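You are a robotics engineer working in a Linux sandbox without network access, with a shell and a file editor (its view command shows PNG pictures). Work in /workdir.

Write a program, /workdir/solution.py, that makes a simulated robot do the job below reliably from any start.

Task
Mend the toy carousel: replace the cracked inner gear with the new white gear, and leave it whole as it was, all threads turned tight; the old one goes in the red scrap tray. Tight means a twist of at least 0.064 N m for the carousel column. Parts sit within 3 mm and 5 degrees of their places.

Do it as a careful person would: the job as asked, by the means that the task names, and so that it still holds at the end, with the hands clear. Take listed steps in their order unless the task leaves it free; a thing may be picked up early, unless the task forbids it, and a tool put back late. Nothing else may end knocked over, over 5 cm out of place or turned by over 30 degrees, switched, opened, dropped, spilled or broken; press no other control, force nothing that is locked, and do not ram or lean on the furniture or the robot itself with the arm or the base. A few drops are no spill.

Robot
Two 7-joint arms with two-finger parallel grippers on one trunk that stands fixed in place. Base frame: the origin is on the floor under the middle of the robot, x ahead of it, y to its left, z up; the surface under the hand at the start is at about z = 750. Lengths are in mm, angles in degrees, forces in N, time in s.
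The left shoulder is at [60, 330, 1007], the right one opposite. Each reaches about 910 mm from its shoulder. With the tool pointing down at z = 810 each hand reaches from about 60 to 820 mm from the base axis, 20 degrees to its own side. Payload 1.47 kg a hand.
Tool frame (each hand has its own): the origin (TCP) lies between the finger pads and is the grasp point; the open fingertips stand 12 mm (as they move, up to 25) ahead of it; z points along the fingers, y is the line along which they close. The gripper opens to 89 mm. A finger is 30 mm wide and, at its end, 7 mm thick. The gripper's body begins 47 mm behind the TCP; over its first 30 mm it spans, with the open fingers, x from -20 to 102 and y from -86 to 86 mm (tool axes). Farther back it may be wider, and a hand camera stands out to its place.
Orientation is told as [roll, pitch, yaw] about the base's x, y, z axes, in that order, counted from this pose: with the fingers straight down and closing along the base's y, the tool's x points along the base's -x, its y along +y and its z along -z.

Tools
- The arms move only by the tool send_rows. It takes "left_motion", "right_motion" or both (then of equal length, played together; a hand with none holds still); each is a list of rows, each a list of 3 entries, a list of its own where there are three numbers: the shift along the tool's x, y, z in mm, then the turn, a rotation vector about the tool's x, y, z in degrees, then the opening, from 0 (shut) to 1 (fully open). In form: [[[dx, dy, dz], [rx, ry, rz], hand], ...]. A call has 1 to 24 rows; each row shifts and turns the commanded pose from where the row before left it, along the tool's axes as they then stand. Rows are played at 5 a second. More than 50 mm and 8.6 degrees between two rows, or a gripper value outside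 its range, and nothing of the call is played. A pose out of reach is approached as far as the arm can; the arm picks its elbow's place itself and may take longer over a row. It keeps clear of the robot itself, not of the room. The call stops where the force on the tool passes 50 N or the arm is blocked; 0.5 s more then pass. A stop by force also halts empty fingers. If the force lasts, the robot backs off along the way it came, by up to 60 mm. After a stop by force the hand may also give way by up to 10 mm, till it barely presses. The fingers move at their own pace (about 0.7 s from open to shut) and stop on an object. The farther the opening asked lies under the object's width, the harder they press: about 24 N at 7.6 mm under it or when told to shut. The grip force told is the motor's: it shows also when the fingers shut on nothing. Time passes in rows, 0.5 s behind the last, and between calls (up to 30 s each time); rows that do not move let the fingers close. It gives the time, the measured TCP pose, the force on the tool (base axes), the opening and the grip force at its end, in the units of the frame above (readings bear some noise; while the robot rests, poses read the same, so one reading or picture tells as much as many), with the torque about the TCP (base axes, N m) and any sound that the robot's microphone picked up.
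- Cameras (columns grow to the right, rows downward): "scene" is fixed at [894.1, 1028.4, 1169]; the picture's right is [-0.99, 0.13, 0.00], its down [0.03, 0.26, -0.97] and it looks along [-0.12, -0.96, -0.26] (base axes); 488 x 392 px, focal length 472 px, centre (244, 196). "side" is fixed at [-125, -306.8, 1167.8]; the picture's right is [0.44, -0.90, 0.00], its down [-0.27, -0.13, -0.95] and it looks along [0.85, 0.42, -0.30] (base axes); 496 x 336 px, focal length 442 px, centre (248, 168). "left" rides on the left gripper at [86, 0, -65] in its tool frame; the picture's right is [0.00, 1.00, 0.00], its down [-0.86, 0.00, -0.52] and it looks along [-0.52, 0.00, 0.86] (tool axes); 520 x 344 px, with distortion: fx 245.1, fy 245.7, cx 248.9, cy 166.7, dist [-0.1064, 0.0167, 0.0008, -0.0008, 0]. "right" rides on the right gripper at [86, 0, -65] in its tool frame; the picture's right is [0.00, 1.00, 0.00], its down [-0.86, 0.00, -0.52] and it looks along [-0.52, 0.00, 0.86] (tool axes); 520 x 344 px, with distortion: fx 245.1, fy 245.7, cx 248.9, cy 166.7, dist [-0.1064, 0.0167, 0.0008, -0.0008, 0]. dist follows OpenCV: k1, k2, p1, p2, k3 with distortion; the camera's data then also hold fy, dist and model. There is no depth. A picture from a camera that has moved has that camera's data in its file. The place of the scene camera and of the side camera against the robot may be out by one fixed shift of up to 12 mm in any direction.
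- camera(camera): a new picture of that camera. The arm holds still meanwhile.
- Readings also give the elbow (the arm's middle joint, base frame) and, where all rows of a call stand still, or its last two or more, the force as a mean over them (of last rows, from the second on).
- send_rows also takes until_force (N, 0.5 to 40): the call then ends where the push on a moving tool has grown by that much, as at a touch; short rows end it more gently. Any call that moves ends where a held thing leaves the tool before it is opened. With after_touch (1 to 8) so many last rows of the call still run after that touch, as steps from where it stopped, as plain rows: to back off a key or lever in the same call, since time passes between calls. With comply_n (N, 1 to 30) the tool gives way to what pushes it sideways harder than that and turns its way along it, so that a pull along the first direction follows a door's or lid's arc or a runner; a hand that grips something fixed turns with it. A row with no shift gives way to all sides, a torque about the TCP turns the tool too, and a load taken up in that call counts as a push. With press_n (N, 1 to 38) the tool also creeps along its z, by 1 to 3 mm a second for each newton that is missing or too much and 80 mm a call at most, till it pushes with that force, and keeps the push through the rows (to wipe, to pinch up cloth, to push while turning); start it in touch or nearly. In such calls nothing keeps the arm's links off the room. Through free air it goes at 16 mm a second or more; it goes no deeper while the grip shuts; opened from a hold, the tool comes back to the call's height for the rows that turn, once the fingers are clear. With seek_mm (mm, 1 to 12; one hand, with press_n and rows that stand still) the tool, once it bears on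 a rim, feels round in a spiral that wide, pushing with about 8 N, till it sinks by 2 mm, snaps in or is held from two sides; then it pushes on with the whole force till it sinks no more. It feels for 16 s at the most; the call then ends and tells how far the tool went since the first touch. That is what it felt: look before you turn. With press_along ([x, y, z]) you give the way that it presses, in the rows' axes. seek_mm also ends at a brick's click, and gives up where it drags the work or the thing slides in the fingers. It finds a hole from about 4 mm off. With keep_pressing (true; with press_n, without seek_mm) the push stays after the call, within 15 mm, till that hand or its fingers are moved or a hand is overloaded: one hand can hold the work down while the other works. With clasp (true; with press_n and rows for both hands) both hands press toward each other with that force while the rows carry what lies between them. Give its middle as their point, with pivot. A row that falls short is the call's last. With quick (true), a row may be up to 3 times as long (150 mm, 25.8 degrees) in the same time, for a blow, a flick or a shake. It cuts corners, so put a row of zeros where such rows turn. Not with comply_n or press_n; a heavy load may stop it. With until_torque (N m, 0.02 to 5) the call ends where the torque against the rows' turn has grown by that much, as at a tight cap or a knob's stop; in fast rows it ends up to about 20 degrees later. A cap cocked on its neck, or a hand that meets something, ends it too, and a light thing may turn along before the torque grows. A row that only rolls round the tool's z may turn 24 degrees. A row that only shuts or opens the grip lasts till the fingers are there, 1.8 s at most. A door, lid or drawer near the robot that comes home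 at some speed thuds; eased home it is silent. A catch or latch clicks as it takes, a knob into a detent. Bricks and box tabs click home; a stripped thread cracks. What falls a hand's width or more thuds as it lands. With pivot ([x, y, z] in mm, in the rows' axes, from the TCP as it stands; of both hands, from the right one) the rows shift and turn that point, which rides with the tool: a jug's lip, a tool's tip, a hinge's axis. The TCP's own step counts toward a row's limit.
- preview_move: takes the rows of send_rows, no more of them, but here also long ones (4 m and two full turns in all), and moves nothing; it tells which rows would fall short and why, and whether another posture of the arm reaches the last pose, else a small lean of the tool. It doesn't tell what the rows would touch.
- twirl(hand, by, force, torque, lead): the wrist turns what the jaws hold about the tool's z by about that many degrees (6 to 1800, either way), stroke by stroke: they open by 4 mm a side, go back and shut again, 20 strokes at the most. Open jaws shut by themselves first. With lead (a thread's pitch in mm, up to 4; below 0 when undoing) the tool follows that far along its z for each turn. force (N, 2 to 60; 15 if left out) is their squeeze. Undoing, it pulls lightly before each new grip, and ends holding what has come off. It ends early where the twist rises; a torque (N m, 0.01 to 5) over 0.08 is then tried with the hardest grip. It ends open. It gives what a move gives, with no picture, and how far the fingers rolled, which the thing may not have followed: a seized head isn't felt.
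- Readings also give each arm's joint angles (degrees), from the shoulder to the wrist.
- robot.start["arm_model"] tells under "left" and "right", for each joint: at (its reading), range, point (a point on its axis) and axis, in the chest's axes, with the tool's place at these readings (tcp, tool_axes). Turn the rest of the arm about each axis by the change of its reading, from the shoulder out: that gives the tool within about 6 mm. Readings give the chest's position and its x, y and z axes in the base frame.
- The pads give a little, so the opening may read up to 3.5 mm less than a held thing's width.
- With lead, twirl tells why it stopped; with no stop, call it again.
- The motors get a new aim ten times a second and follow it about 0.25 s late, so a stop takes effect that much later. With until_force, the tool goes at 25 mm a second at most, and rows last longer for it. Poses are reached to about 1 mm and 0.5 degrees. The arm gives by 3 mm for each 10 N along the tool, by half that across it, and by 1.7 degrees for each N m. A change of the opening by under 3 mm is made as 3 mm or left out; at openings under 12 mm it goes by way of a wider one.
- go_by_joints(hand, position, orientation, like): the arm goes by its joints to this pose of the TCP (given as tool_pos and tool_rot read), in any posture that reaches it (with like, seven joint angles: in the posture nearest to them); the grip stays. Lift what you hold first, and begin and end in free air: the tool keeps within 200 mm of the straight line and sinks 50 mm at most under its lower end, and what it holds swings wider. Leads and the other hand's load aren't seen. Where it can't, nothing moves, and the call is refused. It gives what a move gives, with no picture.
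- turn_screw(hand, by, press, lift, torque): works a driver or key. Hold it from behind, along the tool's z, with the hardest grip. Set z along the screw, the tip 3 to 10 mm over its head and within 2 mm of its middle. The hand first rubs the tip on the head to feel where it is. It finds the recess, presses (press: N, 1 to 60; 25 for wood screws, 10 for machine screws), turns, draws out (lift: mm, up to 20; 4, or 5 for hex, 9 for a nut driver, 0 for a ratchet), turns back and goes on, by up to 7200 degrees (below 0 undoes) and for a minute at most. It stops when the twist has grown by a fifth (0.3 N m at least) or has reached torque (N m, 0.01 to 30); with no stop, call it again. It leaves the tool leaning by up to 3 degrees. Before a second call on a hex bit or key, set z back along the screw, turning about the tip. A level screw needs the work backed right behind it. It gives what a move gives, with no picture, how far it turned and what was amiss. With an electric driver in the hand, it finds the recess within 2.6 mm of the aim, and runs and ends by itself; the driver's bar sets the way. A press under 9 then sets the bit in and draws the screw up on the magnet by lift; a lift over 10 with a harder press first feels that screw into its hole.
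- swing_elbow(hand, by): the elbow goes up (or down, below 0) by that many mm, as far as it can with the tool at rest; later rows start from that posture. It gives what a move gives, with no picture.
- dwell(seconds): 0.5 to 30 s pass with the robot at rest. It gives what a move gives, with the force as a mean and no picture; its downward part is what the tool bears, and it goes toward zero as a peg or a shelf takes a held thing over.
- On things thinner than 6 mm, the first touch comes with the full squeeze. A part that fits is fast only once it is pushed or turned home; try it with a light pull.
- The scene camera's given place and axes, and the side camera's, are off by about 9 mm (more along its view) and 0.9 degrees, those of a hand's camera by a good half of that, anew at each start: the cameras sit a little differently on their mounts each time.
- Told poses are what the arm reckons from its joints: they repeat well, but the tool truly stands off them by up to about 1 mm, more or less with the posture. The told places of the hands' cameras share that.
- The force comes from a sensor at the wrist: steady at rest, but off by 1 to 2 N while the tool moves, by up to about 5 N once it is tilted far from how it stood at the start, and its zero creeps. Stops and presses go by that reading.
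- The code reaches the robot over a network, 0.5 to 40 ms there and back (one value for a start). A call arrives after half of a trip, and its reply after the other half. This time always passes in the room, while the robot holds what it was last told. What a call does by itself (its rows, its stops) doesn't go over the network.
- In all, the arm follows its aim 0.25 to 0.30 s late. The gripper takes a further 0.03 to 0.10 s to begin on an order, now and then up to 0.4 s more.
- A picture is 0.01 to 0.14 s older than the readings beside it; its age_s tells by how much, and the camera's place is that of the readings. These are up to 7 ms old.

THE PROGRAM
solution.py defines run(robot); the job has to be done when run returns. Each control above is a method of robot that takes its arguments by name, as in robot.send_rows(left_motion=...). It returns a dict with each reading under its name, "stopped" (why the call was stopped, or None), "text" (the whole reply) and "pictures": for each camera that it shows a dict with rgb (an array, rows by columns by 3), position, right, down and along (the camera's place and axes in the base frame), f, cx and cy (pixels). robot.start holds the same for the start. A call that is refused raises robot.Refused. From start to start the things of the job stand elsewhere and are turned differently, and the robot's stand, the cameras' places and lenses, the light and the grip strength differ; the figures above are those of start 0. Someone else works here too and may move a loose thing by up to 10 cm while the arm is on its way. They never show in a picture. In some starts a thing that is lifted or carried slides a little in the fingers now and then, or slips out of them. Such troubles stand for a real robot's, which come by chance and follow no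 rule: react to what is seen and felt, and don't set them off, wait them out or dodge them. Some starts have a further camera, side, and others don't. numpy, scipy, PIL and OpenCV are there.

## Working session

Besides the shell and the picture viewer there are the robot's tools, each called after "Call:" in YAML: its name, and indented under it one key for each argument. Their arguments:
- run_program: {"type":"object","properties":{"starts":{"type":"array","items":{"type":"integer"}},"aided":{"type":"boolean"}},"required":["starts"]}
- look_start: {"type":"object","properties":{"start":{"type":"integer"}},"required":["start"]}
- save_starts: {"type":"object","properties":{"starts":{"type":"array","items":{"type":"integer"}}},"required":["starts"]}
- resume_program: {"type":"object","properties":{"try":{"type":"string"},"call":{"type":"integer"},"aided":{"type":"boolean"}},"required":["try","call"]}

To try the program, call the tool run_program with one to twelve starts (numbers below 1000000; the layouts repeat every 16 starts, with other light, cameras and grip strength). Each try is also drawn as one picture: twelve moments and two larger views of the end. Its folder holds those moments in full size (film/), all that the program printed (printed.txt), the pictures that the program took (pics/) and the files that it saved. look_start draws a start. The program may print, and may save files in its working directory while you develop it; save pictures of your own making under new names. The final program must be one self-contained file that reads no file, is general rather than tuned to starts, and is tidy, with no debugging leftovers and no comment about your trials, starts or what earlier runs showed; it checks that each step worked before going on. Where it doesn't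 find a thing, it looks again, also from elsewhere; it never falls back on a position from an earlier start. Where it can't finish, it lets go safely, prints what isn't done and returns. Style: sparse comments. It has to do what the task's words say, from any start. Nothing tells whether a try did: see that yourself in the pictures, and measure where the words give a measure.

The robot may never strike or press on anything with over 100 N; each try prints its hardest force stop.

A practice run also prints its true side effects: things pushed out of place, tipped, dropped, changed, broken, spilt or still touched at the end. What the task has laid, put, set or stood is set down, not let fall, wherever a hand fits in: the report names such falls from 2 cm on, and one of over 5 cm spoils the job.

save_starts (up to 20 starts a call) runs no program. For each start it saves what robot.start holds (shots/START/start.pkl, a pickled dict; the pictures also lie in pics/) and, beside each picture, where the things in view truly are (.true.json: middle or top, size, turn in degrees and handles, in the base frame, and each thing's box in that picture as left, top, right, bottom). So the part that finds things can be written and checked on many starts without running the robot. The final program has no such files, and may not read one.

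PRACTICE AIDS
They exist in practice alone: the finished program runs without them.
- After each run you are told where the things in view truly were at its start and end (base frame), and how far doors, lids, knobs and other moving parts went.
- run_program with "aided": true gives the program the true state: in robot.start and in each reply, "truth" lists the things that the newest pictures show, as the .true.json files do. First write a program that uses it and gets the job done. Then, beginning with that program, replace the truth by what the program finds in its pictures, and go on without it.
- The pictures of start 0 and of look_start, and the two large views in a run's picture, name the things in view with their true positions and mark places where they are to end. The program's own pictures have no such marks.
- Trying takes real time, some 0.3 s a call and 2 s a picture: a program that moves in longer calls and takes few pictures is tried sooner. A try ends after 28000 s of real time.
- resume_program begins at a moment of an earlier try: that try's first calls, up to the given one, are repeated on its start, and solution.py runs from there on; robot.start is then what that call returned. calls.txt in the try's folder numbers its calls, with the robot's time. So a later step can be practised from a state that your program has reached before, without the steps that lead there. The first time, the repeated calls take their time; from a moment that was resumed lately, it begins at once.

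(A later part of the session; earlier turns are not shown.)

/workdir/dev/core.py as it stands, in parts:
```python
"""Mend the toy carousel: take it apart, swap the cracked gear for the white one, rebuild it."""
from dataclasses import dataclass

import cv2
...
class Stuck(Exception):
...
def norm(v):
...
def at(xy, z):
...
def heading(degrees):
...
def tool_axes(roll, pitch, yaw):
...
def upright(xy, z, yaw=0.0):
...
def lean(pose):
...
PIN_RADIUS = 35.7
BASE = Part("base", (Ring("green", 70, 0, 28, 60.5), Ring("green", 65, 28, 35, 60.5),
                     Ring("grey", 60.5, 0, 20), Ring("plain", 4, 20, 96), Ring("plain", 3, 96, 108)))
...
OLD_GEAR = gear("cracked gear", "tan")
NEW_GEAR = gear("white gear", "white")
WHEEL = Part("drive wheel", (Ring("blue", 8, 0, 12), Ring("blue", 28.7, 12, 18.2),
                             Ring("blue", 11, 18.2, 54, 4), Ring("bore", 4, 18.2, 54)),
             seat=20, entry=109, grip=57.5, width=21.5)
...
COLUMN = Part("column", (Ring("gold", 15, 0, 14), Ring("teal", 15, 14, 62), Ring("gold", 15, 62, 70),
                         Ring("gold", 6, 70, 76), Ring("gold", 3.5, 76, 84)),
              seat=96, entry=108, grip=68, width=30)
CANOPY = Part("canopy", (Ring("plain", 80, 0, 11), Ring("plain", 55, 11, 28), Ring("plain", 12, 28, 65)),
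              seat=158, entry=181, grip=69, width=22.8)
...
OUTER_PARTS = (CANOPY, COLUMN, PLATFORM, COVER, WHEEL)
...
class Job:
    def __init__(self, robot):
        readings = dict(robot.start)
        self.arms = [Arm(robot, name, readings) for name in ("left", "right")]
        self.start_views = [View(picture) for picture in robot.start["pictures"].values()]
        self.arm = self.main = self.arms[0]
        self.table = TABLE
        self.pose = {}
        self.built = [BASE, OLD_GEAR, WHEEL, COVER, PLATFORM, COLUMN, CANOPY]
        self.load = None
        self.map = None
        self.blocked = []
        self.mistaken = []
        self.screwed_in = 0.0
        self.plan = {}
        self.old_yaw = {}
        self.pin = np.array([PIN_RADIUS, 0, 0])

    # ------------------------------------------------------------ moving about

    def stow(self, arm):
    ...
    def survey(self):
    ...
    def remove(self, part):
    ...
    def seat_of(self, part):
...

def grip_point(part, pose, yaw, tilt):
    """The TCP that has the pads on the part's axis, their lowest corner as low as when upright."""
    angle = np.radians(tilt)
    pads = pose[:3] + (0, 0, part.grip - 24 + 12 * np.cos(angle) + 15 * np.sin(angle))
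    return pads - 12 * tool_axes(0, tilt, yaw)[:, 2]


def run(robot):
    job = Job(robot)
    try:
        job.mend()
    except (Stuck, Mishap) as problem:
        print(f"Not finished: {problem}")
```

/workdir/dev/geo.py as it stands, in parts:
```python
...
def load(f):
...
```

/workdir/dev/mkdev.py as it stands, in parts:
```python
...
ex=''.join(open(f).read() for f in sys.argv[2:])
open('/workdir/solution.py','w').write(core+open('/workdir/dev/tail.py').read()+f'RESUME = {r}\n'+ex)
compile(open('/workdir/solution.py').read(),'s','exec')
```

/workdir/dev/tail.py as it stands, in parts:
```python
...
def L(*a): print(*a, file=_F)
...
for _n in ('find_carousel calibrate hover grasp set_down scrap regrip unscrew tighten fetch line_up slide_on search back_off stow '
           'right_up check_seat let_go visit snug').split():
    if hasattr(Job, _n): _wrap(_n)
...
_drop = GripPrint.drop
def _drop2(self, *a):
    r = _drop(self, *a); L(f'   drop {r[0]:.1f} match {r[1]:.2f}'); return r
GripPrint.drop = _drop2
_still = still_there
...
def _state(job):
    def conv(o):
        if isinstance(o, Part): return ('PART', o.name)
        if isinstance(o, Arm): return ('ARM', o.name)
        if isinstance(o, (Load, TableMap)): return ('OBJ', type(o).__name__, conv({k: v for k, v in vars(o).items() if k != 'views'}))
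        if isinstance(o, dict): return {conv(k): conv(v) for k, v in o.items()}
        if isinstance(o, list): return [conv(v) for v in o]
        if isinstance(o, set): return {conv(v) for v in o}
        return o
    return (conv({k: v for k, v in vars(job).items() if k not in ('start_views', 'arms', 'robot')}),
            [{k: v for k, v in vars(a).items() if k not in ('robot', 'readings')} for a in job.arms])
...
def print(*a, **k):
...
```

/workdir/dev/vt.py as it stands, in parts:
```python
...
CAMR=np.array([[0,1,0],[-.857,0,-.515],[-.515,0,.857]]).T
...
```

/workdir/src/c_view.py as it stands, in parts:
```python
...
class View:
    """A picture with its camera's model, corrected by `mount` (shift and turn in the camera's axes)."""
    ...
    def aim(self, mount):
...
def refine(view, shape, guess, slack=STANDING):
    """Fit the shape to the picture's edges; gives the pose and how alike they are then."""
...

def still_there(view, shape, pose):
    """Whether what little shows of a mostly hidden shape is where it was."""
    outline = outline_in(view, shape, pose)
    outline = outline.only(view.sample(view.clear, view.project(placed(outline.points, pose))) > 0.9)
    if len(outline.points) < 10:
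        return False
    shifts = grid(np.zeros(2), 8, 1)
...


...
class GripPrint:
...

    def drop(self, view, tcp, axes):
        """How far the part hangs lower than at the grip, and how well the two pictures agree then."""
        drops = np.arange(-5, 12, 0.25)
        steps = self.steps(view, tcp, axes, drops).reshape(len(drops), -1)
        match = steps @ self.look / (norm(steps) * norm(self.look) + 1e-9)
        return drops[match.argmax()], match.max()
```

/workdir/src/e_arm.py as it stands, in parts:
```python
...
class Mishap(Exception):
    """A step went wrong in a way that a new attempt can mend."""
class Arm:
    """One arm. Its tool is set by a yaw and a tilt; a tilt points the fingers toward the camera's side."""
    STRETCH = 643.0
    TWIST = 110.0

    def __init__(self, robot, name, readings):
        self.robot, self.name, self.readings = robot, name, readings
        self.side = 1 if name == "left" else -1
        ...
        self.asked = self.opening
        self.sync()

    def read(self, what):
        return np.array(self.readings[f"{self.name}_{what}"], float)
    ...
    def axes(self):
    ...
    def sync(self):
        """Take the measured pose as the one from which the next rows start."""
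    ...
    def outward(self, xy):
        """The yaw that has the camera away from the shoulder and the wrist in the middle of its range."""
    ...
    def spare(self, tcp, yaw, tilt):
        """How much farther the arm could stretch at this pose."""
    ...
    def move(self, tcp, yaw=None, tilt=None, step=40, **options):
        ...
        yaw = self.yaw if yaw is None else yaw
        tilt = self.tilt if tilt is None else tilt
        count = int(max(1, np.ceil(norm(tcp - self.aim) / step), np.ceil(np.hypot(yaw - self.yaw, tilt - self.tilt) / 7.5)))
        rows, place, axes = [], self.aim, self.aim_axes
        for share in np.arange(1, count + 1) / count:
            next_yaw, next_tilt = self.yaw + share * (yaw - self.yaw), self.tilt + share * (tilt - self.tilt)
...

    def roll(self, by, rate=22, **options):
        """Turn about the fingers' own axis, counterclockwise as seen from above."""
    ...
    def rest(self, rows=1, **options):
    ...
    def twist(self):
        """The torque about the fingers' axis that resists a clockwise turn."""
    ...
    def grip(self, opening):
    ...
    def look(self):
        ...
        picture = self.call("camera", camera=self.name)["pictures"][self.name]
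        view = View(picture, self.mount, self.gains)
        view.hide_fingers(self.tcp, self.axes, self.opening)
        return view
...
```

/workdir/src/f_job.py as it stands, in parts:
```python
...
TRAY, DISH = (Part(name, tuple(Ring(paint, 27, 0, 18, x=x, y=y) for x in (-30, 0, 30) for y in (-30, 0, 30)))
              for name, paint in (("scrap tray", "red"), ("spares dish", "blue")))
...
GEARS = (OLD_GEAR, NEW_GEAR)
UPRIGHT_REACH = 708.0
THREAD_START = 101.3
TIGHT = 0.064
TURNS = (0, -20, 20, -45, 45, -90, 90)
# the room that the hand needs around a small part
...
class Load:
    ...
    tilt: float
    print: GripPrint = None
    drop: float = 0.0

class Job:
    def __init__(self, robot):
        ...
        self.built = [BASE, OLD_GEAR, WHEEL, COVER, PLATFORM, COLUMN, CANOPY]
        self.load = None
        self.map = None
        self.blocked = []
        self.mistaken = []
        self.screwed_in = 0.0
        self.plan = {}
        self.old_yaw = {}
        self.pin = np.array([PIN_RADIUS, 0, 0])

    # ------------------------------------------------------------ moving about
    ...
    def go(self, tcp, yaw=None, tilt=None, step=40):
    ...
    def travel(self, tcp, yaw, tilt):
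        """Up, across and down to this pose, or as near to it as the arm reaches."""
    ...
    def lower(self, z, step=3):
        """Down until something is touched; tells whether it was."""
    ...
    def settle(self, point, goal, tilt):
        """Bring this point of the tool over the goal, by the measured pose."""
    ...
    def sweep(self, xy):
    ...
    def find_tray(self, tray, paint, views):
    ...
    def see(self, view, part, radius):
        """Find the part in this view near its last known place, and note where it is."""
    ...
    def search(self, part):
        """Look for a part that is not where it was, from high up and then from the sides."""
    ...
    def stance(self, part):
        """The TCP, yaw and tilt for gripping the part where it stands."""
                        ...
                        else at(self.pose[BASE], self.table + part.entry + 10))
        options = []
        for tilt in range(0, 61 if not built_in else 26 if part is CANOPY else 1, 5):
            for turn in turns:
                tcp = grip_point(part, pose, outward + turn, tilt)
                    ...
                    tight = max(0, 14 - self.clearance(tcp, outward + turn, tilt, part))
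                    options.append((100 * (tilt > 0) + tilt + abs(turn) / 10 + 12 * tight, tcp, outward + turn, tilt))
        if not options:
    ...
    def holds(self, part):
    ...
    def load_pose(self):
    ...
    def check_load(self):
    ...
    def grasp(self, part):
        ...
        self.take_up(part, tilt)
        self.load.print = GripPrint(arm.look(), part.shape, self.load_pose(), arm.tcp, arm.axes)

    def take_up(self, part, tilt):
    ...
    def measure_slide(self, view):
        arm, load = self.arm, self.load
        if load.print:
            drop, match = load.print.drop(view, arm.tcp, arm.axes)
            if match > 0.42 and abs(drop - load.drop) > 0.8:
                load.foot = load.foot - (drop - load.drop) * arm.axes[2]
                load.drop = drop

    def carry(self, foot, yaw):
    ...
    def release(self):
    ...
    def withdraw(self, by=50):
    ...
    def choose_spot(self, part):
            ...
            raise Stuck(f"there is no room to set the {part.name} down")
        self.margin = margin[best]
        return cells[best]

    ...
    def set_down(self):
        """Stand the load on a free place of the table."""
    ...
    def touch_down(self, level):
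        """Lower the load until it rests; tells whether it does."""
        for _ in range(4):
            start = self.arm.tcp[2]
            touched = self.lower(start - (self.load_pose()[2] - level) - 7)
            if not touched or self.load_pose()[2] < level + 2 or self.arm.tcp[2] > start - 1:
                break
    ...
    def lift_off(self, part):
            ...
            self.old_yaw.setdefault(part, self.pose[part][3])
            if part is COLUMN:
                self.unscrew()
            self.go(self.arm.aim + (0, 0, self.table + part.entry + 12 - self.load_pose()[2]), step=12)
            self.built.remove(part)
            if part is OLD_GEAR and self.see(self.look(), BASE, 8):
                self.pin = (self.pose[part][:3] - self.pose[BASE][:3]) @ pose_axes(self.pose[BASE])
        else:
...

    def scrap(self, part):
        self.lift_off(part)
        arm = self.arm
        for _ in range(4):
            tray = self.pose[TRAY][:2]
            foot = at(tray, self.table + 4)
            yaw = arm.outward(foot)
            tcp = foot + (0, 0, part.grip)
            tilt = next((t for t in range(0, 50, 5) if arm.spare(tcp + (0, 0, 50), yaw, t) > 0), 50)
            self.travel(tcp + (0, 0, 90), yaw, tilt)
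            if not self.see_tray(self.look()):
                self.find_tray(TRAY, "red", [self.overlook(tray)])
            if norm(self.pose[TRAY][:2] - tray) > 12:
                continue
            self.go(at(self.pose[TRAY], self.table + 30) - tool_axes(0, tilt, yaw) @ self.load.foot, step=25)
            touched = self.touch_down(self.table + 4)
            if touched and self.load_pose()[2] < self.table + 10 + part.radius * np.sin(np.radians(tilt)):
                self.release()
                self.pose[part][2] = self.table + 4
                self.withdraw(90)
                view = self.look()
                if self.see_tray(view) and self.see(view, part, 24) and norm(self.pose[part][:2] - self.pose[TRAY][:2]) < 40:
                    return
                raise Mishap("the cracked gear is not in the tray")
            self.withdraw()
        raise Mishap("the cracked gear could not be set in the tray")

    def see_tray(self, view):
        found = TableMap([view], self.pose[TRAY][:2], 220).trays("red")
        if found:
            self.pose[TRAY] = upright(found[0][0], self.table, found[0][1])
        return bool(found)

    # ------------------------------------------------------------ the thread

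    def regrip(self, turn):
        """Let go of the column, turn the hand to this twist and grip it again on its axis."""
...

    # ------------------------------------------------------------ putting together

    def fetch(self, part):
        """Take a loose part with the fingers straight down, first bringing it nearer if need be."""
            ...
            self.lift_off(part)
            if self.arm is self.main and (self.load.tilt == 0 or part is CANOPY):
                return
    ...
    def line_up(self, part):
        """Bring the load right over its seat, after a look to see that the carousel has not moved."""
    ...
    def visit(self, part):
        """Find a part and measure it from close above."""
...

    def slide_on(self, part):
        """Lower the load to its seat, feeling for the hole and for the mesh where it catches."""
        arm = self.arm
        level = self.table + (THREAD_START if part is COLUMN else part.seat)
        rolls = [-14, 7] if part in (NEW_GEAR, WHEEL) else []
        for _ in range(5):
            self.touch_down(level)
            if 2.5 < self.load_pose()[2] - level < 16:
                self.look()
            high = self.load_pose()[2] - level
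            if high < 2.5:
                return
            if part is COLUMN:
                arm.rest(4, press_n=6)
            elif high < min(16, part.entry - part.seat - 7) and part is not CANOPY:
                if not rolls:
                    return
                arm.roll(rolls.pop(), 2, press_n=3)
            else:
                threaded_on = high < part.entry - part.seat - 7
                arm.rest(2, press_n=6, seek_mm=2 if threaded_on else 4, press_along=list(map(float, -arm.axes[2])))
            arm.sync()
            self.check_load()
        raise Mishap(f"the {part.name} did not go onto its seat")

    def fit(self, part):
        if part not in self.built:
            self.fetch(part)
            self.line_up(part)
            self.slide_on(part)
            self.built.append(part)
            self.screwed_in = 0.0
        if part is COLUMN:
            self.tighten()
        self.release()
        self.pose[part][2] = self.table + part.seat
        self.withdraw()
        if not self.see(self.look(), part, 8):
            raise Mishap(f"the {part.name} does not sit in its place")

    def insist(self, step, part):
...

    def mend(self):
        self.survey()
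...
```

View /workdir/dev/v.png

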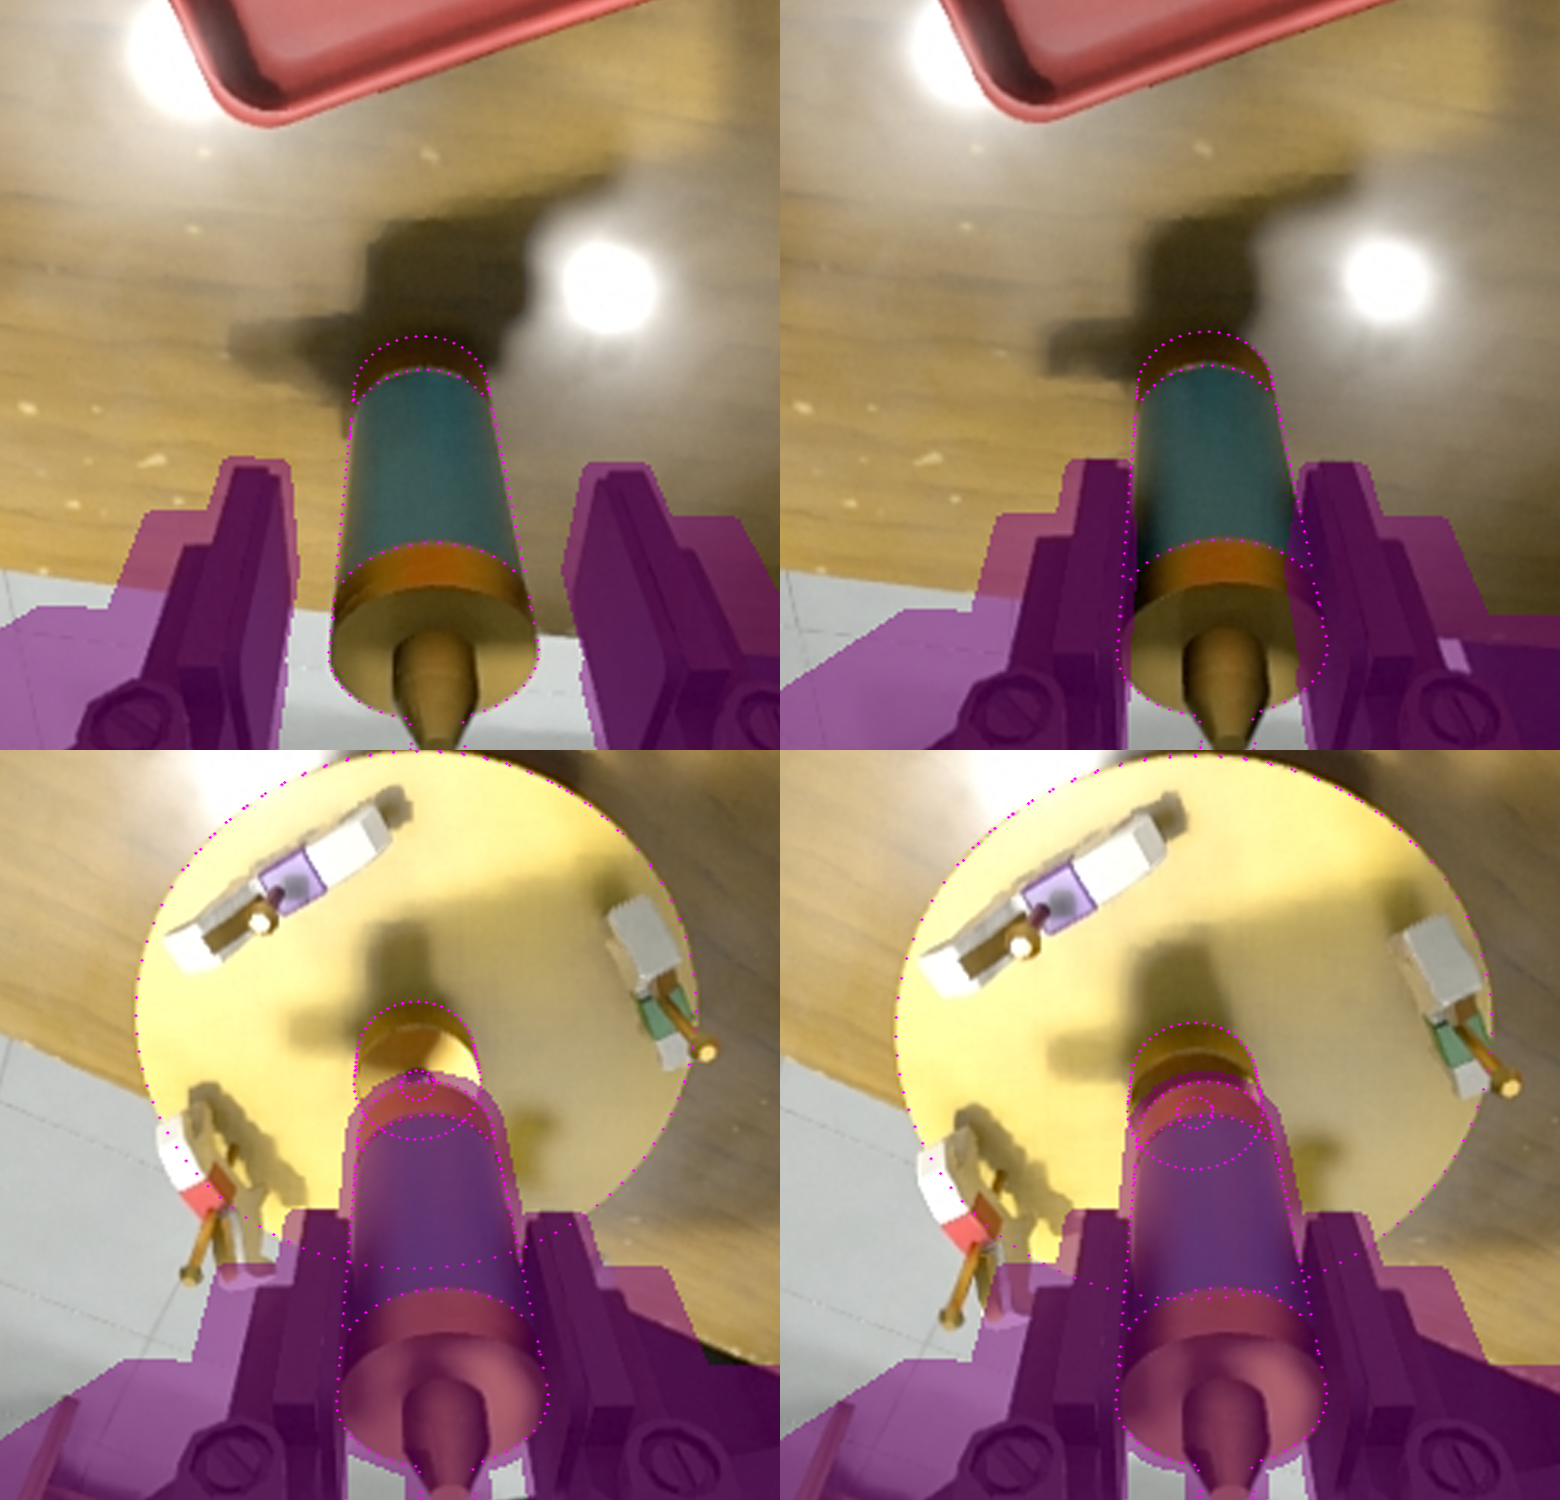

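```bash
cd /workdir/dev; cat > t10.py <<'E'
from vt import *
import sys,json
def readings(run):
    R={}; last={}
    for l in open(f'/workdir/runs/{run}/log.txt'):
        m=re.match(r'#(\d+) t\d+ \D*?([lr])\d* .*p\[(.*?)\] r\[(.*?)\]',l)
        if m: last[m[2]]=(np.array(m[3].split(),float),np.array(m[4].split(),float))
        m=re.match(r'#(\d+) pic (\w)',l)
        if m: R[int(m[1])]=(m[2],)+last[m[2]]
    return R
if __name__=='__main__':
  for run in sorted(glob.glob('../runs/019_*')):
    run=run.split('/')[-1]; R=readings(run)
    fs=sorted((f for f in glob.glob(f'/workdir/runs/{run}/pics/*.json') if '/000_' not in f and 'true' not in f),key=lambda f:int(f.split('/')[-1].split('_')[0]))
    for hand in 'lr':
        M=[];Y=[];rv=[]
        for (n,(h,tcp,rot)),f in zip(R.items(),fs):
            if h!=hand: continue
            p=json.load(open(f)); A=tool_axes(*rot); C=np.array([p[k] for k in('right','down','along')]).T
            M.append(np.hstack([A,np.eye(3)])); Y.append(p['position']-tcp); rv.append(Rotation.from_matrix(A.T@C@CAMR.T).as_rotvec(degrees=True))
        if len(M)<12: continue
        M=np.vstack(M);Y=np.hstack(Y); x=np.linalg.lstsq(M,Y,rcond=None)[0]; res=(Y-M@x).reshape(-1,3)
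        print(run,hand,len(res),'c',x[:3],'b',x[3:],'res',res.std(0),'rot',np.mean(rv,0),np.std(rv,0))
E
python t10.py; cat ../runs/019_start30/pics/012_left.json
```

```text
019_start17 l 87 c [ 86.3   -0.   -64.88] b [ 0.68  1.1  -0.44] res [0.16 0.15 0.15] rot [ 0.03 -0.13  0.01] [0.04 0.05 0.03]
019_start20 l 12 c [ 85.66  -0.02 -63.62] b [ 0.48 -0.95 -0.36] res [0.16 0.14 0.14] rot [ 0.01 -0.18  0.01] [0.04 0.04 0.02]
019_start20 r 96 c [ 86.36  -0.   -64.67] b [0.03 0.25 0.16] res [0.16 0.15 0.15] rot [ 0.02 -0.14  0.01] [0.04 0.04 0.03]
019_start21 l 99 c [ 86.31  -0.05 -64.73] b [-1.13  0.71 -0.3 ] res [0.15 0.15 0.15] rot [-0.02 -0.12 -0.04] [0.03 0.03 0.03]
019_start22 l 12 c [ 86.31   0.1  -64.44] b [ 1.04 -0.35  0.05] res [0.13 0.14 0.11] rot [-0.02 -0.15 -0.  ] [0.04 0.04 0.02]
019_start22 r 90 c [ 86.33  -0.01 -64.75] b [-0.16  0.29  0.07] res [0.15 0.16 0.18] rot [-0.02 -0.17  0.02] [0.05 0.04 0.03]
019_start24 l 95 c [ 86.29   0.02 -64.71] b [-0.69 -0.63 -0.2 ] res [0.16 0.16 0.15] rot [-0.04 -0.18  0.02] [0.05 0.05 0.03]
019_start26 r 43 c [ 86.3   -0.01 -64.61] b [-0.21 -0.08  0.23] res [0.12 0.15 0.15] rot [ 0.03 -0.09 -0.02] [0.03 0.06 0.03]
019_start28 l 90 c [ 86.19  -0.   -64.53] b [ 1.01 -0.76 -0.28] res [0.16 0.17 0.16] rot [-0.   -0.18  0.02] [0.05 0.04 0.03]
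019_start30 l 132 c [ 86.3    0.01 -64.73] b [-0.26 -1.26 -0.29] res [0.15 0.17 0.16] rot [ 0.   -0.16 -0.02] [0.03 0.03 0.03]
{"position": [627.5, 149.8, 1250.4], "right": [-0.2997, -0.954, 0.0001], "down": [-0.954, 0.2997, 0.001], "along": [-0.001, 0.0003, -1.0], "f": 245.1, "cx": 248.9, "cy": 166.7, "fy": 245.7, "dist": [-0.1064, 0.0167, 0.0008, -0.0008, 0], "model": "radial", "age_s": 0.016}
```

```bash
cd /workdir; for f in $(grep -l "left the tool" runs/*/log.txt); do echo $f; grep -B5 -A14 "left the tool" $f | grep -v "spot \|drop" | cut -c1-170; done | head -70; for f in runs/01[6-9]*/log.txt; do grep -H "^> search" $f; done
```

```text
runs/017_start2/log.txt
#409 t490 l1  p[391.9 -61.5 780.2] r[0.1 0.0 134.9] F[-0.3 0.0 -0.1] T[0.020 -0.050 0.000] w51.5 f0.0  
#410 t491 l1  p[391.9 -61.8 781.2] r[-0.2 0.4 134.9] F[-0.6 -0.4 1.7] T[0.100 -0.210 -0.030] w31.9 f28.3  
#411 t492 l1  p[391.8 -61.7 781.2] r[-0.2 0.4 134.9] F[-0.7 -0.2 2.8] T[0.130 -0.270 0.050] w31.9 f28.1  
#412 pic left
   INHAND platform true-model(tool) [1.1 0.8 -21.9] tilt 0 model lean 0.0
#413 t493 l3  p[391.1 -61.9 805.7] r[0.1 0.2 134.8] F[-0.7 0.1 -0.1] T[-0.020 -0.100 -0.010] w19.6 f0.1 STOP stopped in row 3 (left hand): the held thing left the tool; t
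PRINT the platform slipped out of the fingers; trying again
> back_off
#414 t494 l1  p[391.2 -62.0 805.7] r[0.1 0.2 134.8] F[-0.6 0.2 -0.3] T[-0.020 -0.100 -0.010] w37.5 f0.2  
#415 t495 l1  p[391.1 -61.2 830.4] r[0.1 0.2 134.8] F[-0.5 0.3 -0.4] T[-0.050 -0.090 -0.010] w37.5 f0.0  
#416 t496 l1  p[391.2 -61.9 856.0] r[0.1 0.2 134.8] F[-0.3 0.1 0.1] T[-0.020 -0.050 0.000] w37.5 f0.0  
> fetch platform
> grasp platform
> hover platform
#417 t497 l1  p[391.6 -61.7 846.6] r[-0.1 0.0 133.6] F[-0.5 -0.3 0.0] T[0.050 -0.080 -0.010] w52.1 f0.1  
#418 t498 l1  p[390.8 -62.7 830.3] r[-0.1 0.0 133.6] F[-0.7 0.3 -0.1] T[-0.030 -0.120 -0.010] w51.5 f0.2  
#419 t498 l1  p[390.7 -62.4 830.4] r[-0.1 0.0 133.6] F[-0.5 0.3 0.0] T[-0.050 -0.080 -0.010] w51.5 f0.2  
#420 pic left
   see platform True [391.0 -61.6 749.0 -0.9] moved 0.3 ERR [0.0 0.4] true [391.0, -62.0, 781.0] yaw 179.0 tilt 0
runs/019_start22/log.txt
#234 t286 r1  p[630.8 -63.0 831.7] r[0.0 -0.1 -154.9] F[-0.5 -0.4 -0.3] T[0.050 -0.060 0.000] w62.3 f0.1  
#235 t288 r1  p[630.8 -62.9 831.9] r[0.0 -0.1 -154.9] F[-0.4 -0.2 -0.2] T[0.060 -0.060 -0.010] w42.1 f23.3  
#236 t288 r1  p[630.8 -63.0 831.9] r[0.0 -0.1 -154.9] F[-0.8 -0.5 0.3] T[-0.040 -0.110 -0.030] w42.1 f23.6  
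#237 pic right
   INHAND cover true-model(tool) [0.2 0.1 0.9] tilt 0 model lean 0.0
#238 t290 r8  p[631.7 -63.2 910.3] r[0.0 0.0 -154.9] F[-0.3 -0.4 0.2] T[0.050 -0.040 -0.010] w30.4 f0.1 STOP the held thing left the tool; the commanded pose is now the m
PRINT the cover slipped out of the fingers; trying again
> back_off
#239 t291 r1  p[631.7 -63.2 910.0] r[0.0 -0.1 -154.9] F[-0.3 -0.4 -0.1] T[0.050 -0.040 -0.010] w48.3 f0.0  
#240 t292 r1  p[631.3 -63.6 933.8] r[0.0 -0.2 -154.9] F[-0.3 -0.3 -0.9] T[0.020 -0.030 -0.010] w48.3 f0.1  
#241 t293 r1  p[631.8 -63.2 960.8] r[0.0 0.0 -154.9] F[-0.3 -0.3 0.1] T[0.030 -0.030 0.000] w48.3 f0.1  
> grasp cover
> hover cover
#242 t294 r2  p[631.8 -63.4 892.8] r[0.0 0.0 -154.9] F[-0.2 -0.3 0.3] T[0.030 -0.030 0.010] w62.3 f0.0  
#243 t295 r1  p[631.0 -63.8 882.7] r[0.0 0.0 -154.9] F[-0.2 -0.3 0.1] T[0.030 -0.020 0.000] w62.3 f0.1  
#244 t296 r1  p[630.8 -63.9 882.5] r[0.0 0.0 -154.9] F[-0.3 -0.3 0.0] T[0.040 -0.020 0.000] w62.3 f0.1  
#245 pic right
   see cover True [631.3 -62.7 777.7 -2.6] moved 0.8 ERR [-0.7 -0.7] true [632.0, -62.0, 799.0] yaw -93.0 tilt 0
#246 t296 r1  p[631.6 -62.4 882.1] r[0.0 -0.1 -154.8] F[0.0 -0.4 0.0] T[0.050 0.010 0.000] w62.3 f0.0  
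runs/016_start1/log.txt:> search column
runs/016_start1/log.txt:> search column
runs/016_start1/log.txt:> search column
runs/016_start1/log.txt:> search column
runs/016_start1/log.txt:> search column
runs/016_start1/log.txt:> search column
runs/016_start1/log.txt:> search column
runs/016_start1/log.txt:> search column
runs/016_start1/log.txt:> search column
runs/016_start1/log.txt:> search column
runs/016_start1/log.txt:> search column
runs/016_start1/log.txt:> search column
runs/016_start1/log.txt:> search column
runs/016_start1/log.txt:> search column
runs/016_start1/log.txt:> search column
runs/016_start1/log.txt:> search column
runs/016_start1/log.txt:> search column
runs/016_start1/log.txt:> search column
runs/016_start1/log.txt:> search column
runs/016_start1/log.txt:> search column
runs/016_start1/log.txt:> search column
runs/016_start1/log.txt:> search column
runs/016_start1/log.txt:> search column
runs/016_start1/log.txt:> search column
runs/016_start1/log.txt:> search column
runs/016_start1/log.txt:> search column
runs/017_start1/log.txt:> search cover
```

```bash
cd /workdir; python - <<'E'
import re
def sub(f,a,b,n=1):
    s=open(f).read(); assert s.count(a)>=1,(f,a); assert n!=1 or s.count(a)==1,(f,a,s.count(a)); open(f,'w').write(s.replace(a,b))
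A='src/e_arm.py'; J='src/f_job.py'; V='src/c_view.py'
sub(A,'''    TWIST = 110.0
''','''    TWIST = 110.0
    CAMERA = np.array([86.0, 0, -65])
''')
sub(A,'''        view = View(picture, self.mount, self.gains)
''','''        # placed by the tool's reading, so that seeing and moving share one frame
        view = View({**picture, "position": self.tcp + self.axes @ self.CAMERA}, self.mount, self.gains)
''')
sub(A,'''            self.sync()
            self.tilt = 0.0
''','''            tilt = self.tilt
            self.sync()
            self.tilt = tilt
''')
sub(V,'''    def drop(self, view, tcp, axes):
        """How far the part hangs lower than at the grip, and how well the two pictures agree then."""
        drops = np.arange(-5, 12, 0.25)
        steps = self.steps(view, tcp, axes, drops).reshape(len(drops), -1)
        match = steps @ self.look / (norm(steps) * norm(self.look) + 1e-9)
        return drops[match.argmax()], match.max()
''','''    def drop(self, view, tcp, axes, last):
        """How far the part hangs lower than at the grip; `last` unless the picture plainly says otherwise."""
        drops = np.arange(-5, 14, 0.25)
        steps = self.steps(view, tcp, axes, drops).reshape(len(drops), -1)
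        match = steps @ self.look / (norm(steps) * norm(self.look) + 1e-9)
        best = match.argmax()
        plain = match[best] > max(0.45, np.interp(last, drops, match) + 0.08)
        return drops[best] if plain and 0 < best < len(drops) - 1 else last
''')
sub(J,'''    print: GripPrint = None
''','''    reference: GripPrint = None
''')
sub(J,'self.load.print = ','self.load.reference = ')
sub(J,'''        if load.print:
            drop, match = load.print.drop(view, arm.tcp, arm.axes)
            if match > 0.42 and abs(drop - load.drop) > 0.8:
                load.foot = load.foot - (drop - load.drop) * arm.axes[2]
                load.drop = drop
''','''        if load.reference and abs(arm.tilt - load.tilt) < 3:
            drop = load.reference.drop(view, arm.tcp, arm.axes, load.drop)
            load.foot = load.foot - (drop - load.drop) * arm.axes[2]
            load.drop = drop
''')
sub(J,'''        self.margin = margin[best]
''','')
sub(J,'''        self.screwed_in = 0.0
        self.plan = {}
''','''        self.lost = None
        self.undone = 0.0
        self.gear_tilt = 0
        self.plan = {}
''')
sub(J,'''THREAD_START = 101.3
''','''THREAD_START = 101.3
THREAD_TURN = 1440.0
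''')
# stance
sub(J,'''        options = []
        for tilt in range(0, 61 if not built_in else 26 if part is CANOPY else 1, 5):
''','''        least = self.gear_tilt if part is NEW_GEAR else 0
        most = 60 if not built_in else 25 if part is CANOPY else 10 if part in GEARS else 0
        options = []
        for tilt in range(least, most + 1, 5):
''')
sub(J,'100 * (tilt > 0) + tilt','100 * (tilt > least) + tilt')
sub(J,'''        self.mistaken = []
        for _ in range(5):
            tcp, yaw, tilt = self.stance(part)
''','''        self.mistaken = []
        if self.lost is part:
            self.search(part)
        for _ in range(5):
            tcp, yaw, tilt = self.stance(part)
''')
sub(J,'''            self.load = None
            if part not in self.built:
                self.pose[part] = upright(pose, self.table, pose[3])
''','''            self.load = None
            if part not in self.built:
                self.lost = part
                self.pose[part] = upright(pose, self.table, pose[3])
''')
sub(J,'''            start = self.arm.tcp[2]
            touched = self.lower(start - (self.load_pose()[2] - level) - 7)
''','''            start = self.arm.tcp[2]
            touched = self.lower(start - (self.load_pose()[2] - level) - 7 - max(self.load.drop, 0))
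''')
sub(J,'''            if part is OLD_GEAR and self.see(self.look(), BASE, 8):
                self.pin =''','''            if part is OLD_GEAR:
                self.gear_tilt = self.load.tilt
            if part is OLD_GEAR and self.see(self.look(), BASE, 8):
                self.pin =''')
s=open(J).read()
a=s.index('    def scrap(self, part):'); b=s.index('    def see_tray(')
s=s[:a]+'''    def scrap(self, part):
        if part in self.built:
            self.visit(BASE)
        self.lift_off(part)
        arm = self.arm
        self.visit_tray()
        foot = at(self.pose[TRAY], self.table + 4)
        yaw = arm.outward(foot)
        tilt = next((t for t in range(0, 50, 5) if arm.spare(foot + (0, 0, part.grip + 50), yaw, t) > 0), 50)
        self.travel(foot + (0, 0, 30) - tool_axes(0, tilt, yaw) @ self.load.foot, yaw, tilt)
        rim = part.radius * np.sin(np.radians(lean(self.load_pose())))
        if not self.touch_down(foot[2] + rim) or self.load_pose()[2] > foot[2] + rim + 9:
            raise Mishap("the cracked gear could not be set in the tray")
        self.release()
        self.pose[part][2] = foot[2]
        self.withdraw(90)
        view = self.look()
        if not (self.see_tray(view) and self.see(view, part, 24) and norm(self.pose[part][:2] - self.pose[TRAY][:2]) < 45):
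            raise Mishap("the cracked gear is not in the tray")

    def visit_tray(self):
        """Measure the scrap tray from its near side, where the load does not hide it."""
        for _ in range(4):
            known = self.pose[TRAY][:2].copy()
            yaw = self.arm.outward(known)
            self.travel(at(known + 65 * heading(yaw), self.table + 125), yaw, 10)
            if not self.see_tray(self.look()):
                self.find_tray(TRAY, "red", list(self.sweep(known)))
            elif norm(self.pose[TRAY][:2] - known) < 25:
                return
        raise Stuck("the scrap tray was not found")

'''+s[b:]
a=s.index('    def regrip(self, turn):'); b=s.index('    # ------------------------------------------------------------ putting together')
s=s[:a]+'''    def regrip(self, turn, home):
        """Let go of the column, turn the hand to this twist and grip it again; undo any creep of the base."""
        arm = self.arm
        self.release()
        arm.roll(arm.outward(arm.aim) + turn - arm.yaw + 0.01)
        if not self.see(self.look(), COLUMN, 8):
            raise Mishap("the column is no longer between the fingers")
        self.settle(np.zeros(3), self.pose[COLUMN], 0)
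        self.idle_force = arm.read("force")[2]
        arm.grip(COLUMN.width - 12)
        if not self.holds(COLUMN):
            raise Mishap("the fingers did not close on the column")
        self.take_up(COLUMN, 0)
        if norm(self.pose[COLUMN][:2] - home) > 5:
            self.go(at(home, arm.aim[2]), step=2)

    def column_holds(self):
        """Whether the column holds back when it is raised a little."""
        arm, height = self.arm, self.arm.aim[2]
        self.go(arm.aim + (0, 0, 3.5))
        arm.rest(3)
        pull = self.idle_force - arm.read("mean force")[2]
        self.go(at(arm.aim, height))
        return pull > 2.2

    def unscrew(self):
        arm, home = self.arm, self.pose[COLUMN][:2].copy()
        for _ in range(16):
            self.regrip(-Arm.TWIST, home)
            if self.undone > THREAD_TURN + 300 and not self.column_holds():
                arm.roll(Arm.TWIST)
                return
            arm.roll(2 * Arm.TWIST)
            self.undone += 2 * Arm.TWIST
            self.check_load()
        raise Stuck("the column does not come off its thread")

    def tighten(self):
        """Screw the column down from the start of its thread, with the hand at its full twist."""
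        arm, home = self.arm, self.arm.tcp[:2]
        self.undone = THREAD_TURN
        for stroke in range(16):
            if stroke:
                self.regrip(Arm.TWIST, home)
            end = arm.outward(arm.aim) - Arm.TWIST
            while arm.yaw > end + 8:
                start = arm.yaw
                stopped = arm.roll(end - start, 22 if self.undone > 250 else 6, until_torque=0.05, press_n=3)
                tight = stopped and self.snug(end - 20)
                self.undone -= start - arm.yaw
                self.check_load()
                if tight:
                    self.undone = 0.0
                    return
                if not stopped or arm.yaw > start - 1:
                    break
            if not stroke and not self.column_holds():
                self.undone = THREAD_TURN + 400
                raise Mishap("the column has not caught its thread")
        raise Stuck("the column does not come tight")

    def snug(self, end):
        """Turn on by single degrees while the thread resists; tells whether it came tight."""
        arm, twists = self.arm, []
        while arm.yaw > end:
            arm.roll(-1.0)
            twists.append(arm.twist())
            if len(twists) > 2 and min(twists[-2:]) > 1.8 * TIGHT or twists[-1] > 3 * TIGHT:
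                return True
            if len(twists) > 30 and np.median(twists[-12:]) > 1.3 * TIGHT:
                return True
            if len(twists) > 2 and max(twists[-3:]) < 0.7 * TIGHT:
                break
        return False

'''+s[b:]
open(J,'w').write(s)
sub(J,'''(self.load.tilt == 0 or part is CANOPY):''','''(part is CANOPY or self.load.tilt == (self.gear_tilt if part is NEW_GEAR else 0)):''')
sub(J,'''        if part is COLUMN:
            return outward
''','''        if part is COLUMN:
            return outward + Arm.TWIST
''')
s=open(J).read()
a=s.index('    def slide_on(self, part):'); b=s.index('    def mend(self):')
s=s[:a]+'''    def slide_on(self, part):
        """Lower the load to its seat, feeling for the hole and for the mesh where it catches."""
        arm = self.arm
        level = self.table + (THREAD_START if part is COLUMN else part.seat)
        rolls = [-14, 7] if part in (NEW_GEAR, WHEEL) else []
        self.idle_force = arm.read("force")[2]
        for attempt in range(5):
            self.touch_down(level)
            if 2.5 < self.load_pose()[2] - level < 16:
                self.look()
            high = self.load_pose()[2] - level
            doubt = max(self.load.drop, 0) if part is COLUMN and not attempt else 0
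            if high + doubt < 2.5:
                return
            if high < min(16, part.entry - part.seat - 7) and part not in (COLUMN, CANOPY):
                if not rolls:
                    return
                arm.roll(rolls.pop(), 2, press_n=3)
            else:
                threaded_on = part is not COLUMN and high < part.entry - part.seat - 7
                arm.rest(2, press_n=6, seek_mm=2 if threaded_on else 4, press_along=list(map(float, -arm.axes[2])))
            arm.sync()
            self.check_load()
        raise Mishap(f"the {part.name} did not go onto its seat")

    def fit(self, part):
        self.fetch(part)
        self.line_up(part)
        self.slide_on(part)
        self.built.append(part)
        if part is COLUMN:
            self.tighten()
        self.release()
        self.pose[part][2] = self.table + part.seat
        self.withdraw()
        view = self.look()
        high = height_over(view, part.shape, self.pose[part])
        if not self.see(view, part, 8) or high > 3.5:
            self.pose[part][2] += max(high, 0)
            raise Mishap(f"the {part.name} does not sit in its place")

    def insist(self, step, part):
        problem = None
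        for _ in range(6):
            try:
                if problem:
                    print(f"{problem}; trying again")
                    self.back_off()
                return step(part)
            except Mishap as mishap:
                problem = mishap
        raise Stuck(problem)

    def back_off(self):
        """Get the hand empty and clear."""
        self.arm.sync()
        if self.load and self.load.part in self.built:
            self.touch_down(self.table + self.load.part.seat)
            self.release()
        if self.load:
            self.withdraw()
            self.set_down()
        else:
            self.arm.grip(max(self.arm.asked, self.arm.opening + 18))
            self.withdraw()

'''+s[b:]
open(J,'w').write(s)
sub(V,'''def still_there(''','''def height_over(view, shape, pose):
    """How much higher than this pose the shape stands, on the same upright axis."""
    slack = np.diag([0.3, 0.3, 10, 0, 0, 0])[:3]
    fits = [refine(view, shape, pose + (0, 0, up, 0, 0, 0), slack) for up in (0, 4, 8, 12)]
    found, score = max(fits, key=lambda fit: fit[1])
    return found[2] - pose[2] if score > 0.3 else 0.0


def still_there(''')
E
grep -n "def search" -A22 src/f_job.py
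```

```text
283:    def search(self, part):
284-        """Look for a part that is not where it was, from high up and then from the sides."""
285-        target = self.guide() if part in self.built else part
286-        last, shape = self.pose[target], self.shape_of(target)
287-        heights = {last[2]} if target in self.built else {self.table} | ({self.table + 4} if target in GEARS else set())
288-        for count, view in enumerate(self.sweep(last[:2])):
289-            for other, pose in self.pose.items():
290-                if other not in (target, TRAY, DISH) and not (target in self.built and other in self.built):
291-                    view.hide_part(other, pose)
292-            fits = [fit for z in heights for fit in matches(view, shape, upright(last, z, last[3]), 300 if count else 170)]
293-            for pose, score in sorted(fits, key=lambda fit: -fit[1]):
294-                if score > 0.3 and self.map.is_open(pose) and all(norm(pose[:2] - xy) > 8 for xy in self.mistaken):
295-                    self.mistaken.append(pose[:2].copy())
296-                    if target in GEARS:
297-                        in_tray = any(norm(pose[:2] - self.pose[tray][:2]) < 45 for tray in (TRAY, DISH))
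298-                        pose[2] = self.table + 4 * in_tray
299-                    self.note(target, pose)
300-                    return
301-        raise Stuck(f"the {part.name} was not found")
302-
303-    def stance(self, part):
304-        """The TCP, yaw and tilt for gripping the part where it stands."""
305-        arm, pose = self.arm, self.pose[part]
```

```bash
cd /workdir; python - <<'E'
def sub(f,a,b,n=1):
    s=open(f).read(); assert s.count(a)>=1,(f,a); assert n!=1 or s.count(a)==1,(f,a,s.count(a)); open(f,'w').write(s.replace(a,b))
A='src/e_arm.py'; J='src/f_job.py'; V='src/c_view.py'
sub('src/a_head.py','from dataclasses import dataclass\n','from contextlib import suppress\nfrom dataclasses import dataclass\n')
s=open(V).read()
a=s.index('def height_over('); b=s.index('def still_there(')
s=s[:a]+'''def height_over(view, shape, pose, most):
    """How much higher than this pose the shape stands on the same upright axis, and how well it fits there."""
    slack = np.diag([0.3, 0.3, 10, 0, 0, 0])[:3]
    fits = [refine(view, shape, pose + (0, 0, up, 0, 0, 0), slack) for up in range(0, int(most) + 4, 4)]
    found, score = max(fits, key=lambda fit: fit[1])
    return found[2] - pose[2], score


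'''+s[b:]
open(V,'w').write(s)
sub(J,'''        high = height_over(view, part.shape, self.pose[part])
        if not self.see(view, part, 8) or high > 3.5:
            self.pose[part][2] += max(high, 0)
            raise Mishap(f"the {part.name} does not sit in its place")
''','''        high, score = height_over(view, part.shape, self.pose[part], 12)
        if high > 3.5 and score > 0.3 or not self.see(view, part, 8):
            self.lost = part
            raise Mishap(f"the {part.name} does not sit in its place")
''')
sub(J,'''                self.undone = THREAD_TURN + 400
''','''                self.built.remove(COLUMN)
''')
sub(J,'self.go(arm.aim + (0, 0, 3.5))','self.go(arm.aim + (0, 0, 4))')
sub(J,'''        if self.lost is part:
            self.search(part)
''','')
sub(J,'''            self.load = None
            if part not in self.built:
                self.lost = part
                self.pose[part] = upright(pose, self.table, pose[3])
''','''            self.load, self.lost = None, part
            self.pose[part] = upright(pose, self.pose[part][2], pose[3])
''')
sub(J,'''    def stance(self, part):
''','''    def recover(self, part):
        """Find out where a part has got to that left the fingers: onto its seat or onto the table."""
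        if part in self.built:
            self.built.remove(part)
        seat = upright(self.seat_of(part), self.table + part.seat, self.pose[part][3])
        if norm(self.pose[part][:2] - seat[:2]) < 60:
            self.travel(at(seat, self.table + part.entry + part.height + 40), self.arm.outward(seat), 0)
            high, score = height_over(self.look(), part.shape, seat, part.entry - part.seat)
            if score > 0.4:
                self.pose[part] = seat + (0, 0, high, 0, 0, 0)
                self.built.append(part)
                return
        self.pose[part][2] = self.table
        self.mistaken = []
        self.search(part)

    def stance(self, part):
''')
s=open(J).read()
a=s.index('    def insist(self, step, part):'); b=s.index('def grip_point(')
s=s[:a]+'''    # ------------------------------------------------------------ the whole job

    def insist(self, step, part):
        problem = None
        for _ in range(6):
            try:
                if problem:
                    print(f"{problem}; trying again")
                    self.back_off()
                if self.lost:
                    self.recover(self.lost)
                    self.lost = None
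                return step(part)
            except Mishap as mishap:
                problem = mishap
        raise Stuck(problem)

    def back_off(self):
        """Get the hand empty and clear."""
        self.arm.sync()
        if self.load and self.load.part in self.built:
            self.touch_down(self.table + self.load.part.seat)
            self.release()
        if self.load:
            self.withdraw()
            self.set_down()
        else:
            self.arm.grip(max(self.arm.asked, self.arm.opening + 18))
            self.withdraw()

    def mend(self):
        self.survey()
        while self.steps:
            _, step, part = self.steps[0]
            self.insist(step, part)
            self.steps.pop(0)
        self.stow(self.arm)

    def give_up(self, failures):
        with suppress(*failures):
            self.back_off()
        with suppress(*failures):
            if self.load:
                self.lower(self.table)
                self.release()
                self.withdraw()
            self.stow(self.arm)


'''+s[b:]
a=s.index('def run(robot):')
s=s[:a]+'''def run(robot):
    job, failures = Job(robot), (Stuck, Mishap, robot.Refused)
    try:
        job.mend()
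    except failures as problem:
        job.give_up(failures)
        print(f"Stopped: {problem}.")
        print("Not done:", "; ".join(f"{verb} the {part.name}" for verb, _, part in job.steps) or "draw the hand back")
'''
open(J,'w').write(s)
sub(J,'''        self.pin = np.array([PIN_RADIUS, 0, 0])
''','''        self.pin = np.array([PIN_RADIUS, 0, 0])
        self.steps = ([("take off", self.remove, part) for part in OUTER_PARTS] + [("scrap", self.scrap, OLD_GEAR)]
                      + [("fit", self.fit, part) for part in (NEW_GEAR,) + OUTER_PARTS[::-1]])
''')
T='dev/tail.py'
sub(T,"('start_views', 'arms', 'robot')","('start_views', 'arms', 'robot', 'steps')")
sub(T,'''    r = _drop(self, *a); L(f'   drop {r[0]:.1f} match {r[1]:.2f}'); return r
''','''    r = _drop(self, *a); d = np.arange(-5, 14, 0.25); st = self.steps(*a[:3], d).reshape(len(d), -1); m = st @ self.look / (norm(st) * norm(self.look) + 1e-9)
    L(f'   drop {r:.1f} match {m.max():.2f} best {d[m.argmax()]:.1f} last {a[3]:.1f} {np.interp(a[3], d, m):.2f}'); return r
_ho = height_over
def height_over(*a):
    r = _ho(*a); L(f'   height_over {r[0]:.1f} score {r[1]:.2f}'); return r
''')
sub(T,"'right_up check_seat let_go visit snug'","'recover give_up visit snug column_holds visit_tray stand_up'")
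E
cat dev/sumr.py; python dev/mkdev.py - && python -m pyflakes dev/core.py 2>&1 | head
```

```text
import sys,re,glob,numpy as np
for d in sys.argv[1:]:
    L=open(d+'/log.txt').read().split('\n'); T={}
    try: T={t[0]:t[1] for t in map(eval,open(d+'/truth.txt'))}
    except Exception: pass
    out=[]; last=None; base=None; cur=''; tw=[]; slide=None
    for l in L:
        m=re.match(r'#(\d+) pic',l)
        if m and 'base' in T.get(int(m[1]),{}):
            b=T[int(m[1])]['base']; base=np.array(b['centre'][:2]+[b['yaw']])
            if last is None: last=base
        if l.startswith('===') or l is L[-1] or l.startswith('> tighten'):
            if base is not None and np.abs(base-last).max()>2.5: out.append(f'B{(base-last).astype(int).tolist()}'.replace(' ',''))
            last=base
            if l.startswith('==='): w=l.split(); out.append('|'+w[1][:3]+':'+w[2][:4]+'@'+w[-1])
        m=re.match(r'   drop (\S+) match (\S+)',l)
        if m and abs(float(m[1]))>1 and (m[1],)!=slide: out.append(f'd{m[1]}/{m[2]}'); slide=(m[1],)
        if 'seek_mm' in l: out.append('seek'+re.search(r'p\[\S+ \S+ (\d+)',l)[1])
        elif 'press_n=6' in l: out.append('press')
        elif 'press_n=3' in l and 'until_torque' not in l: out.append('roll')
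        if l.startswith('PRINT'): out.append('"'+l[6:].replace('; trying again','')+'"')
        if l.startswith('> search'): out.append('search')
        if 'still_there False' in l: out.append('nostill')
        if l.startswith('> regrip'):
            if out and out[-1].startswith('rg'): out[-1]=f'rg{int(out[-1][2:])+1}'
            else: out.append('rg1')
        if l.startswith('> '): cur=l
        if cur.startswith('> snug') and re.match(r'#\d+ t',l) and float(re.search(r' f(\S+)',l)[1])>5: tw.append(re.search(r'T\[\S+ \S+ (\S+)\]',l)[1][:-1].replace('0.','.'))
        elif tw: out.append('snug('+' '.join(tw[-6:])+f' n{len(tw)})'); tw=[]
        if any(w in l.lower() for w in('thud','click','cracks','sound')): out.append('SND:'+l[-50:])
    print(d.split('/')[-1],*out,'\n')
python3.13: No module named pyflakes
```

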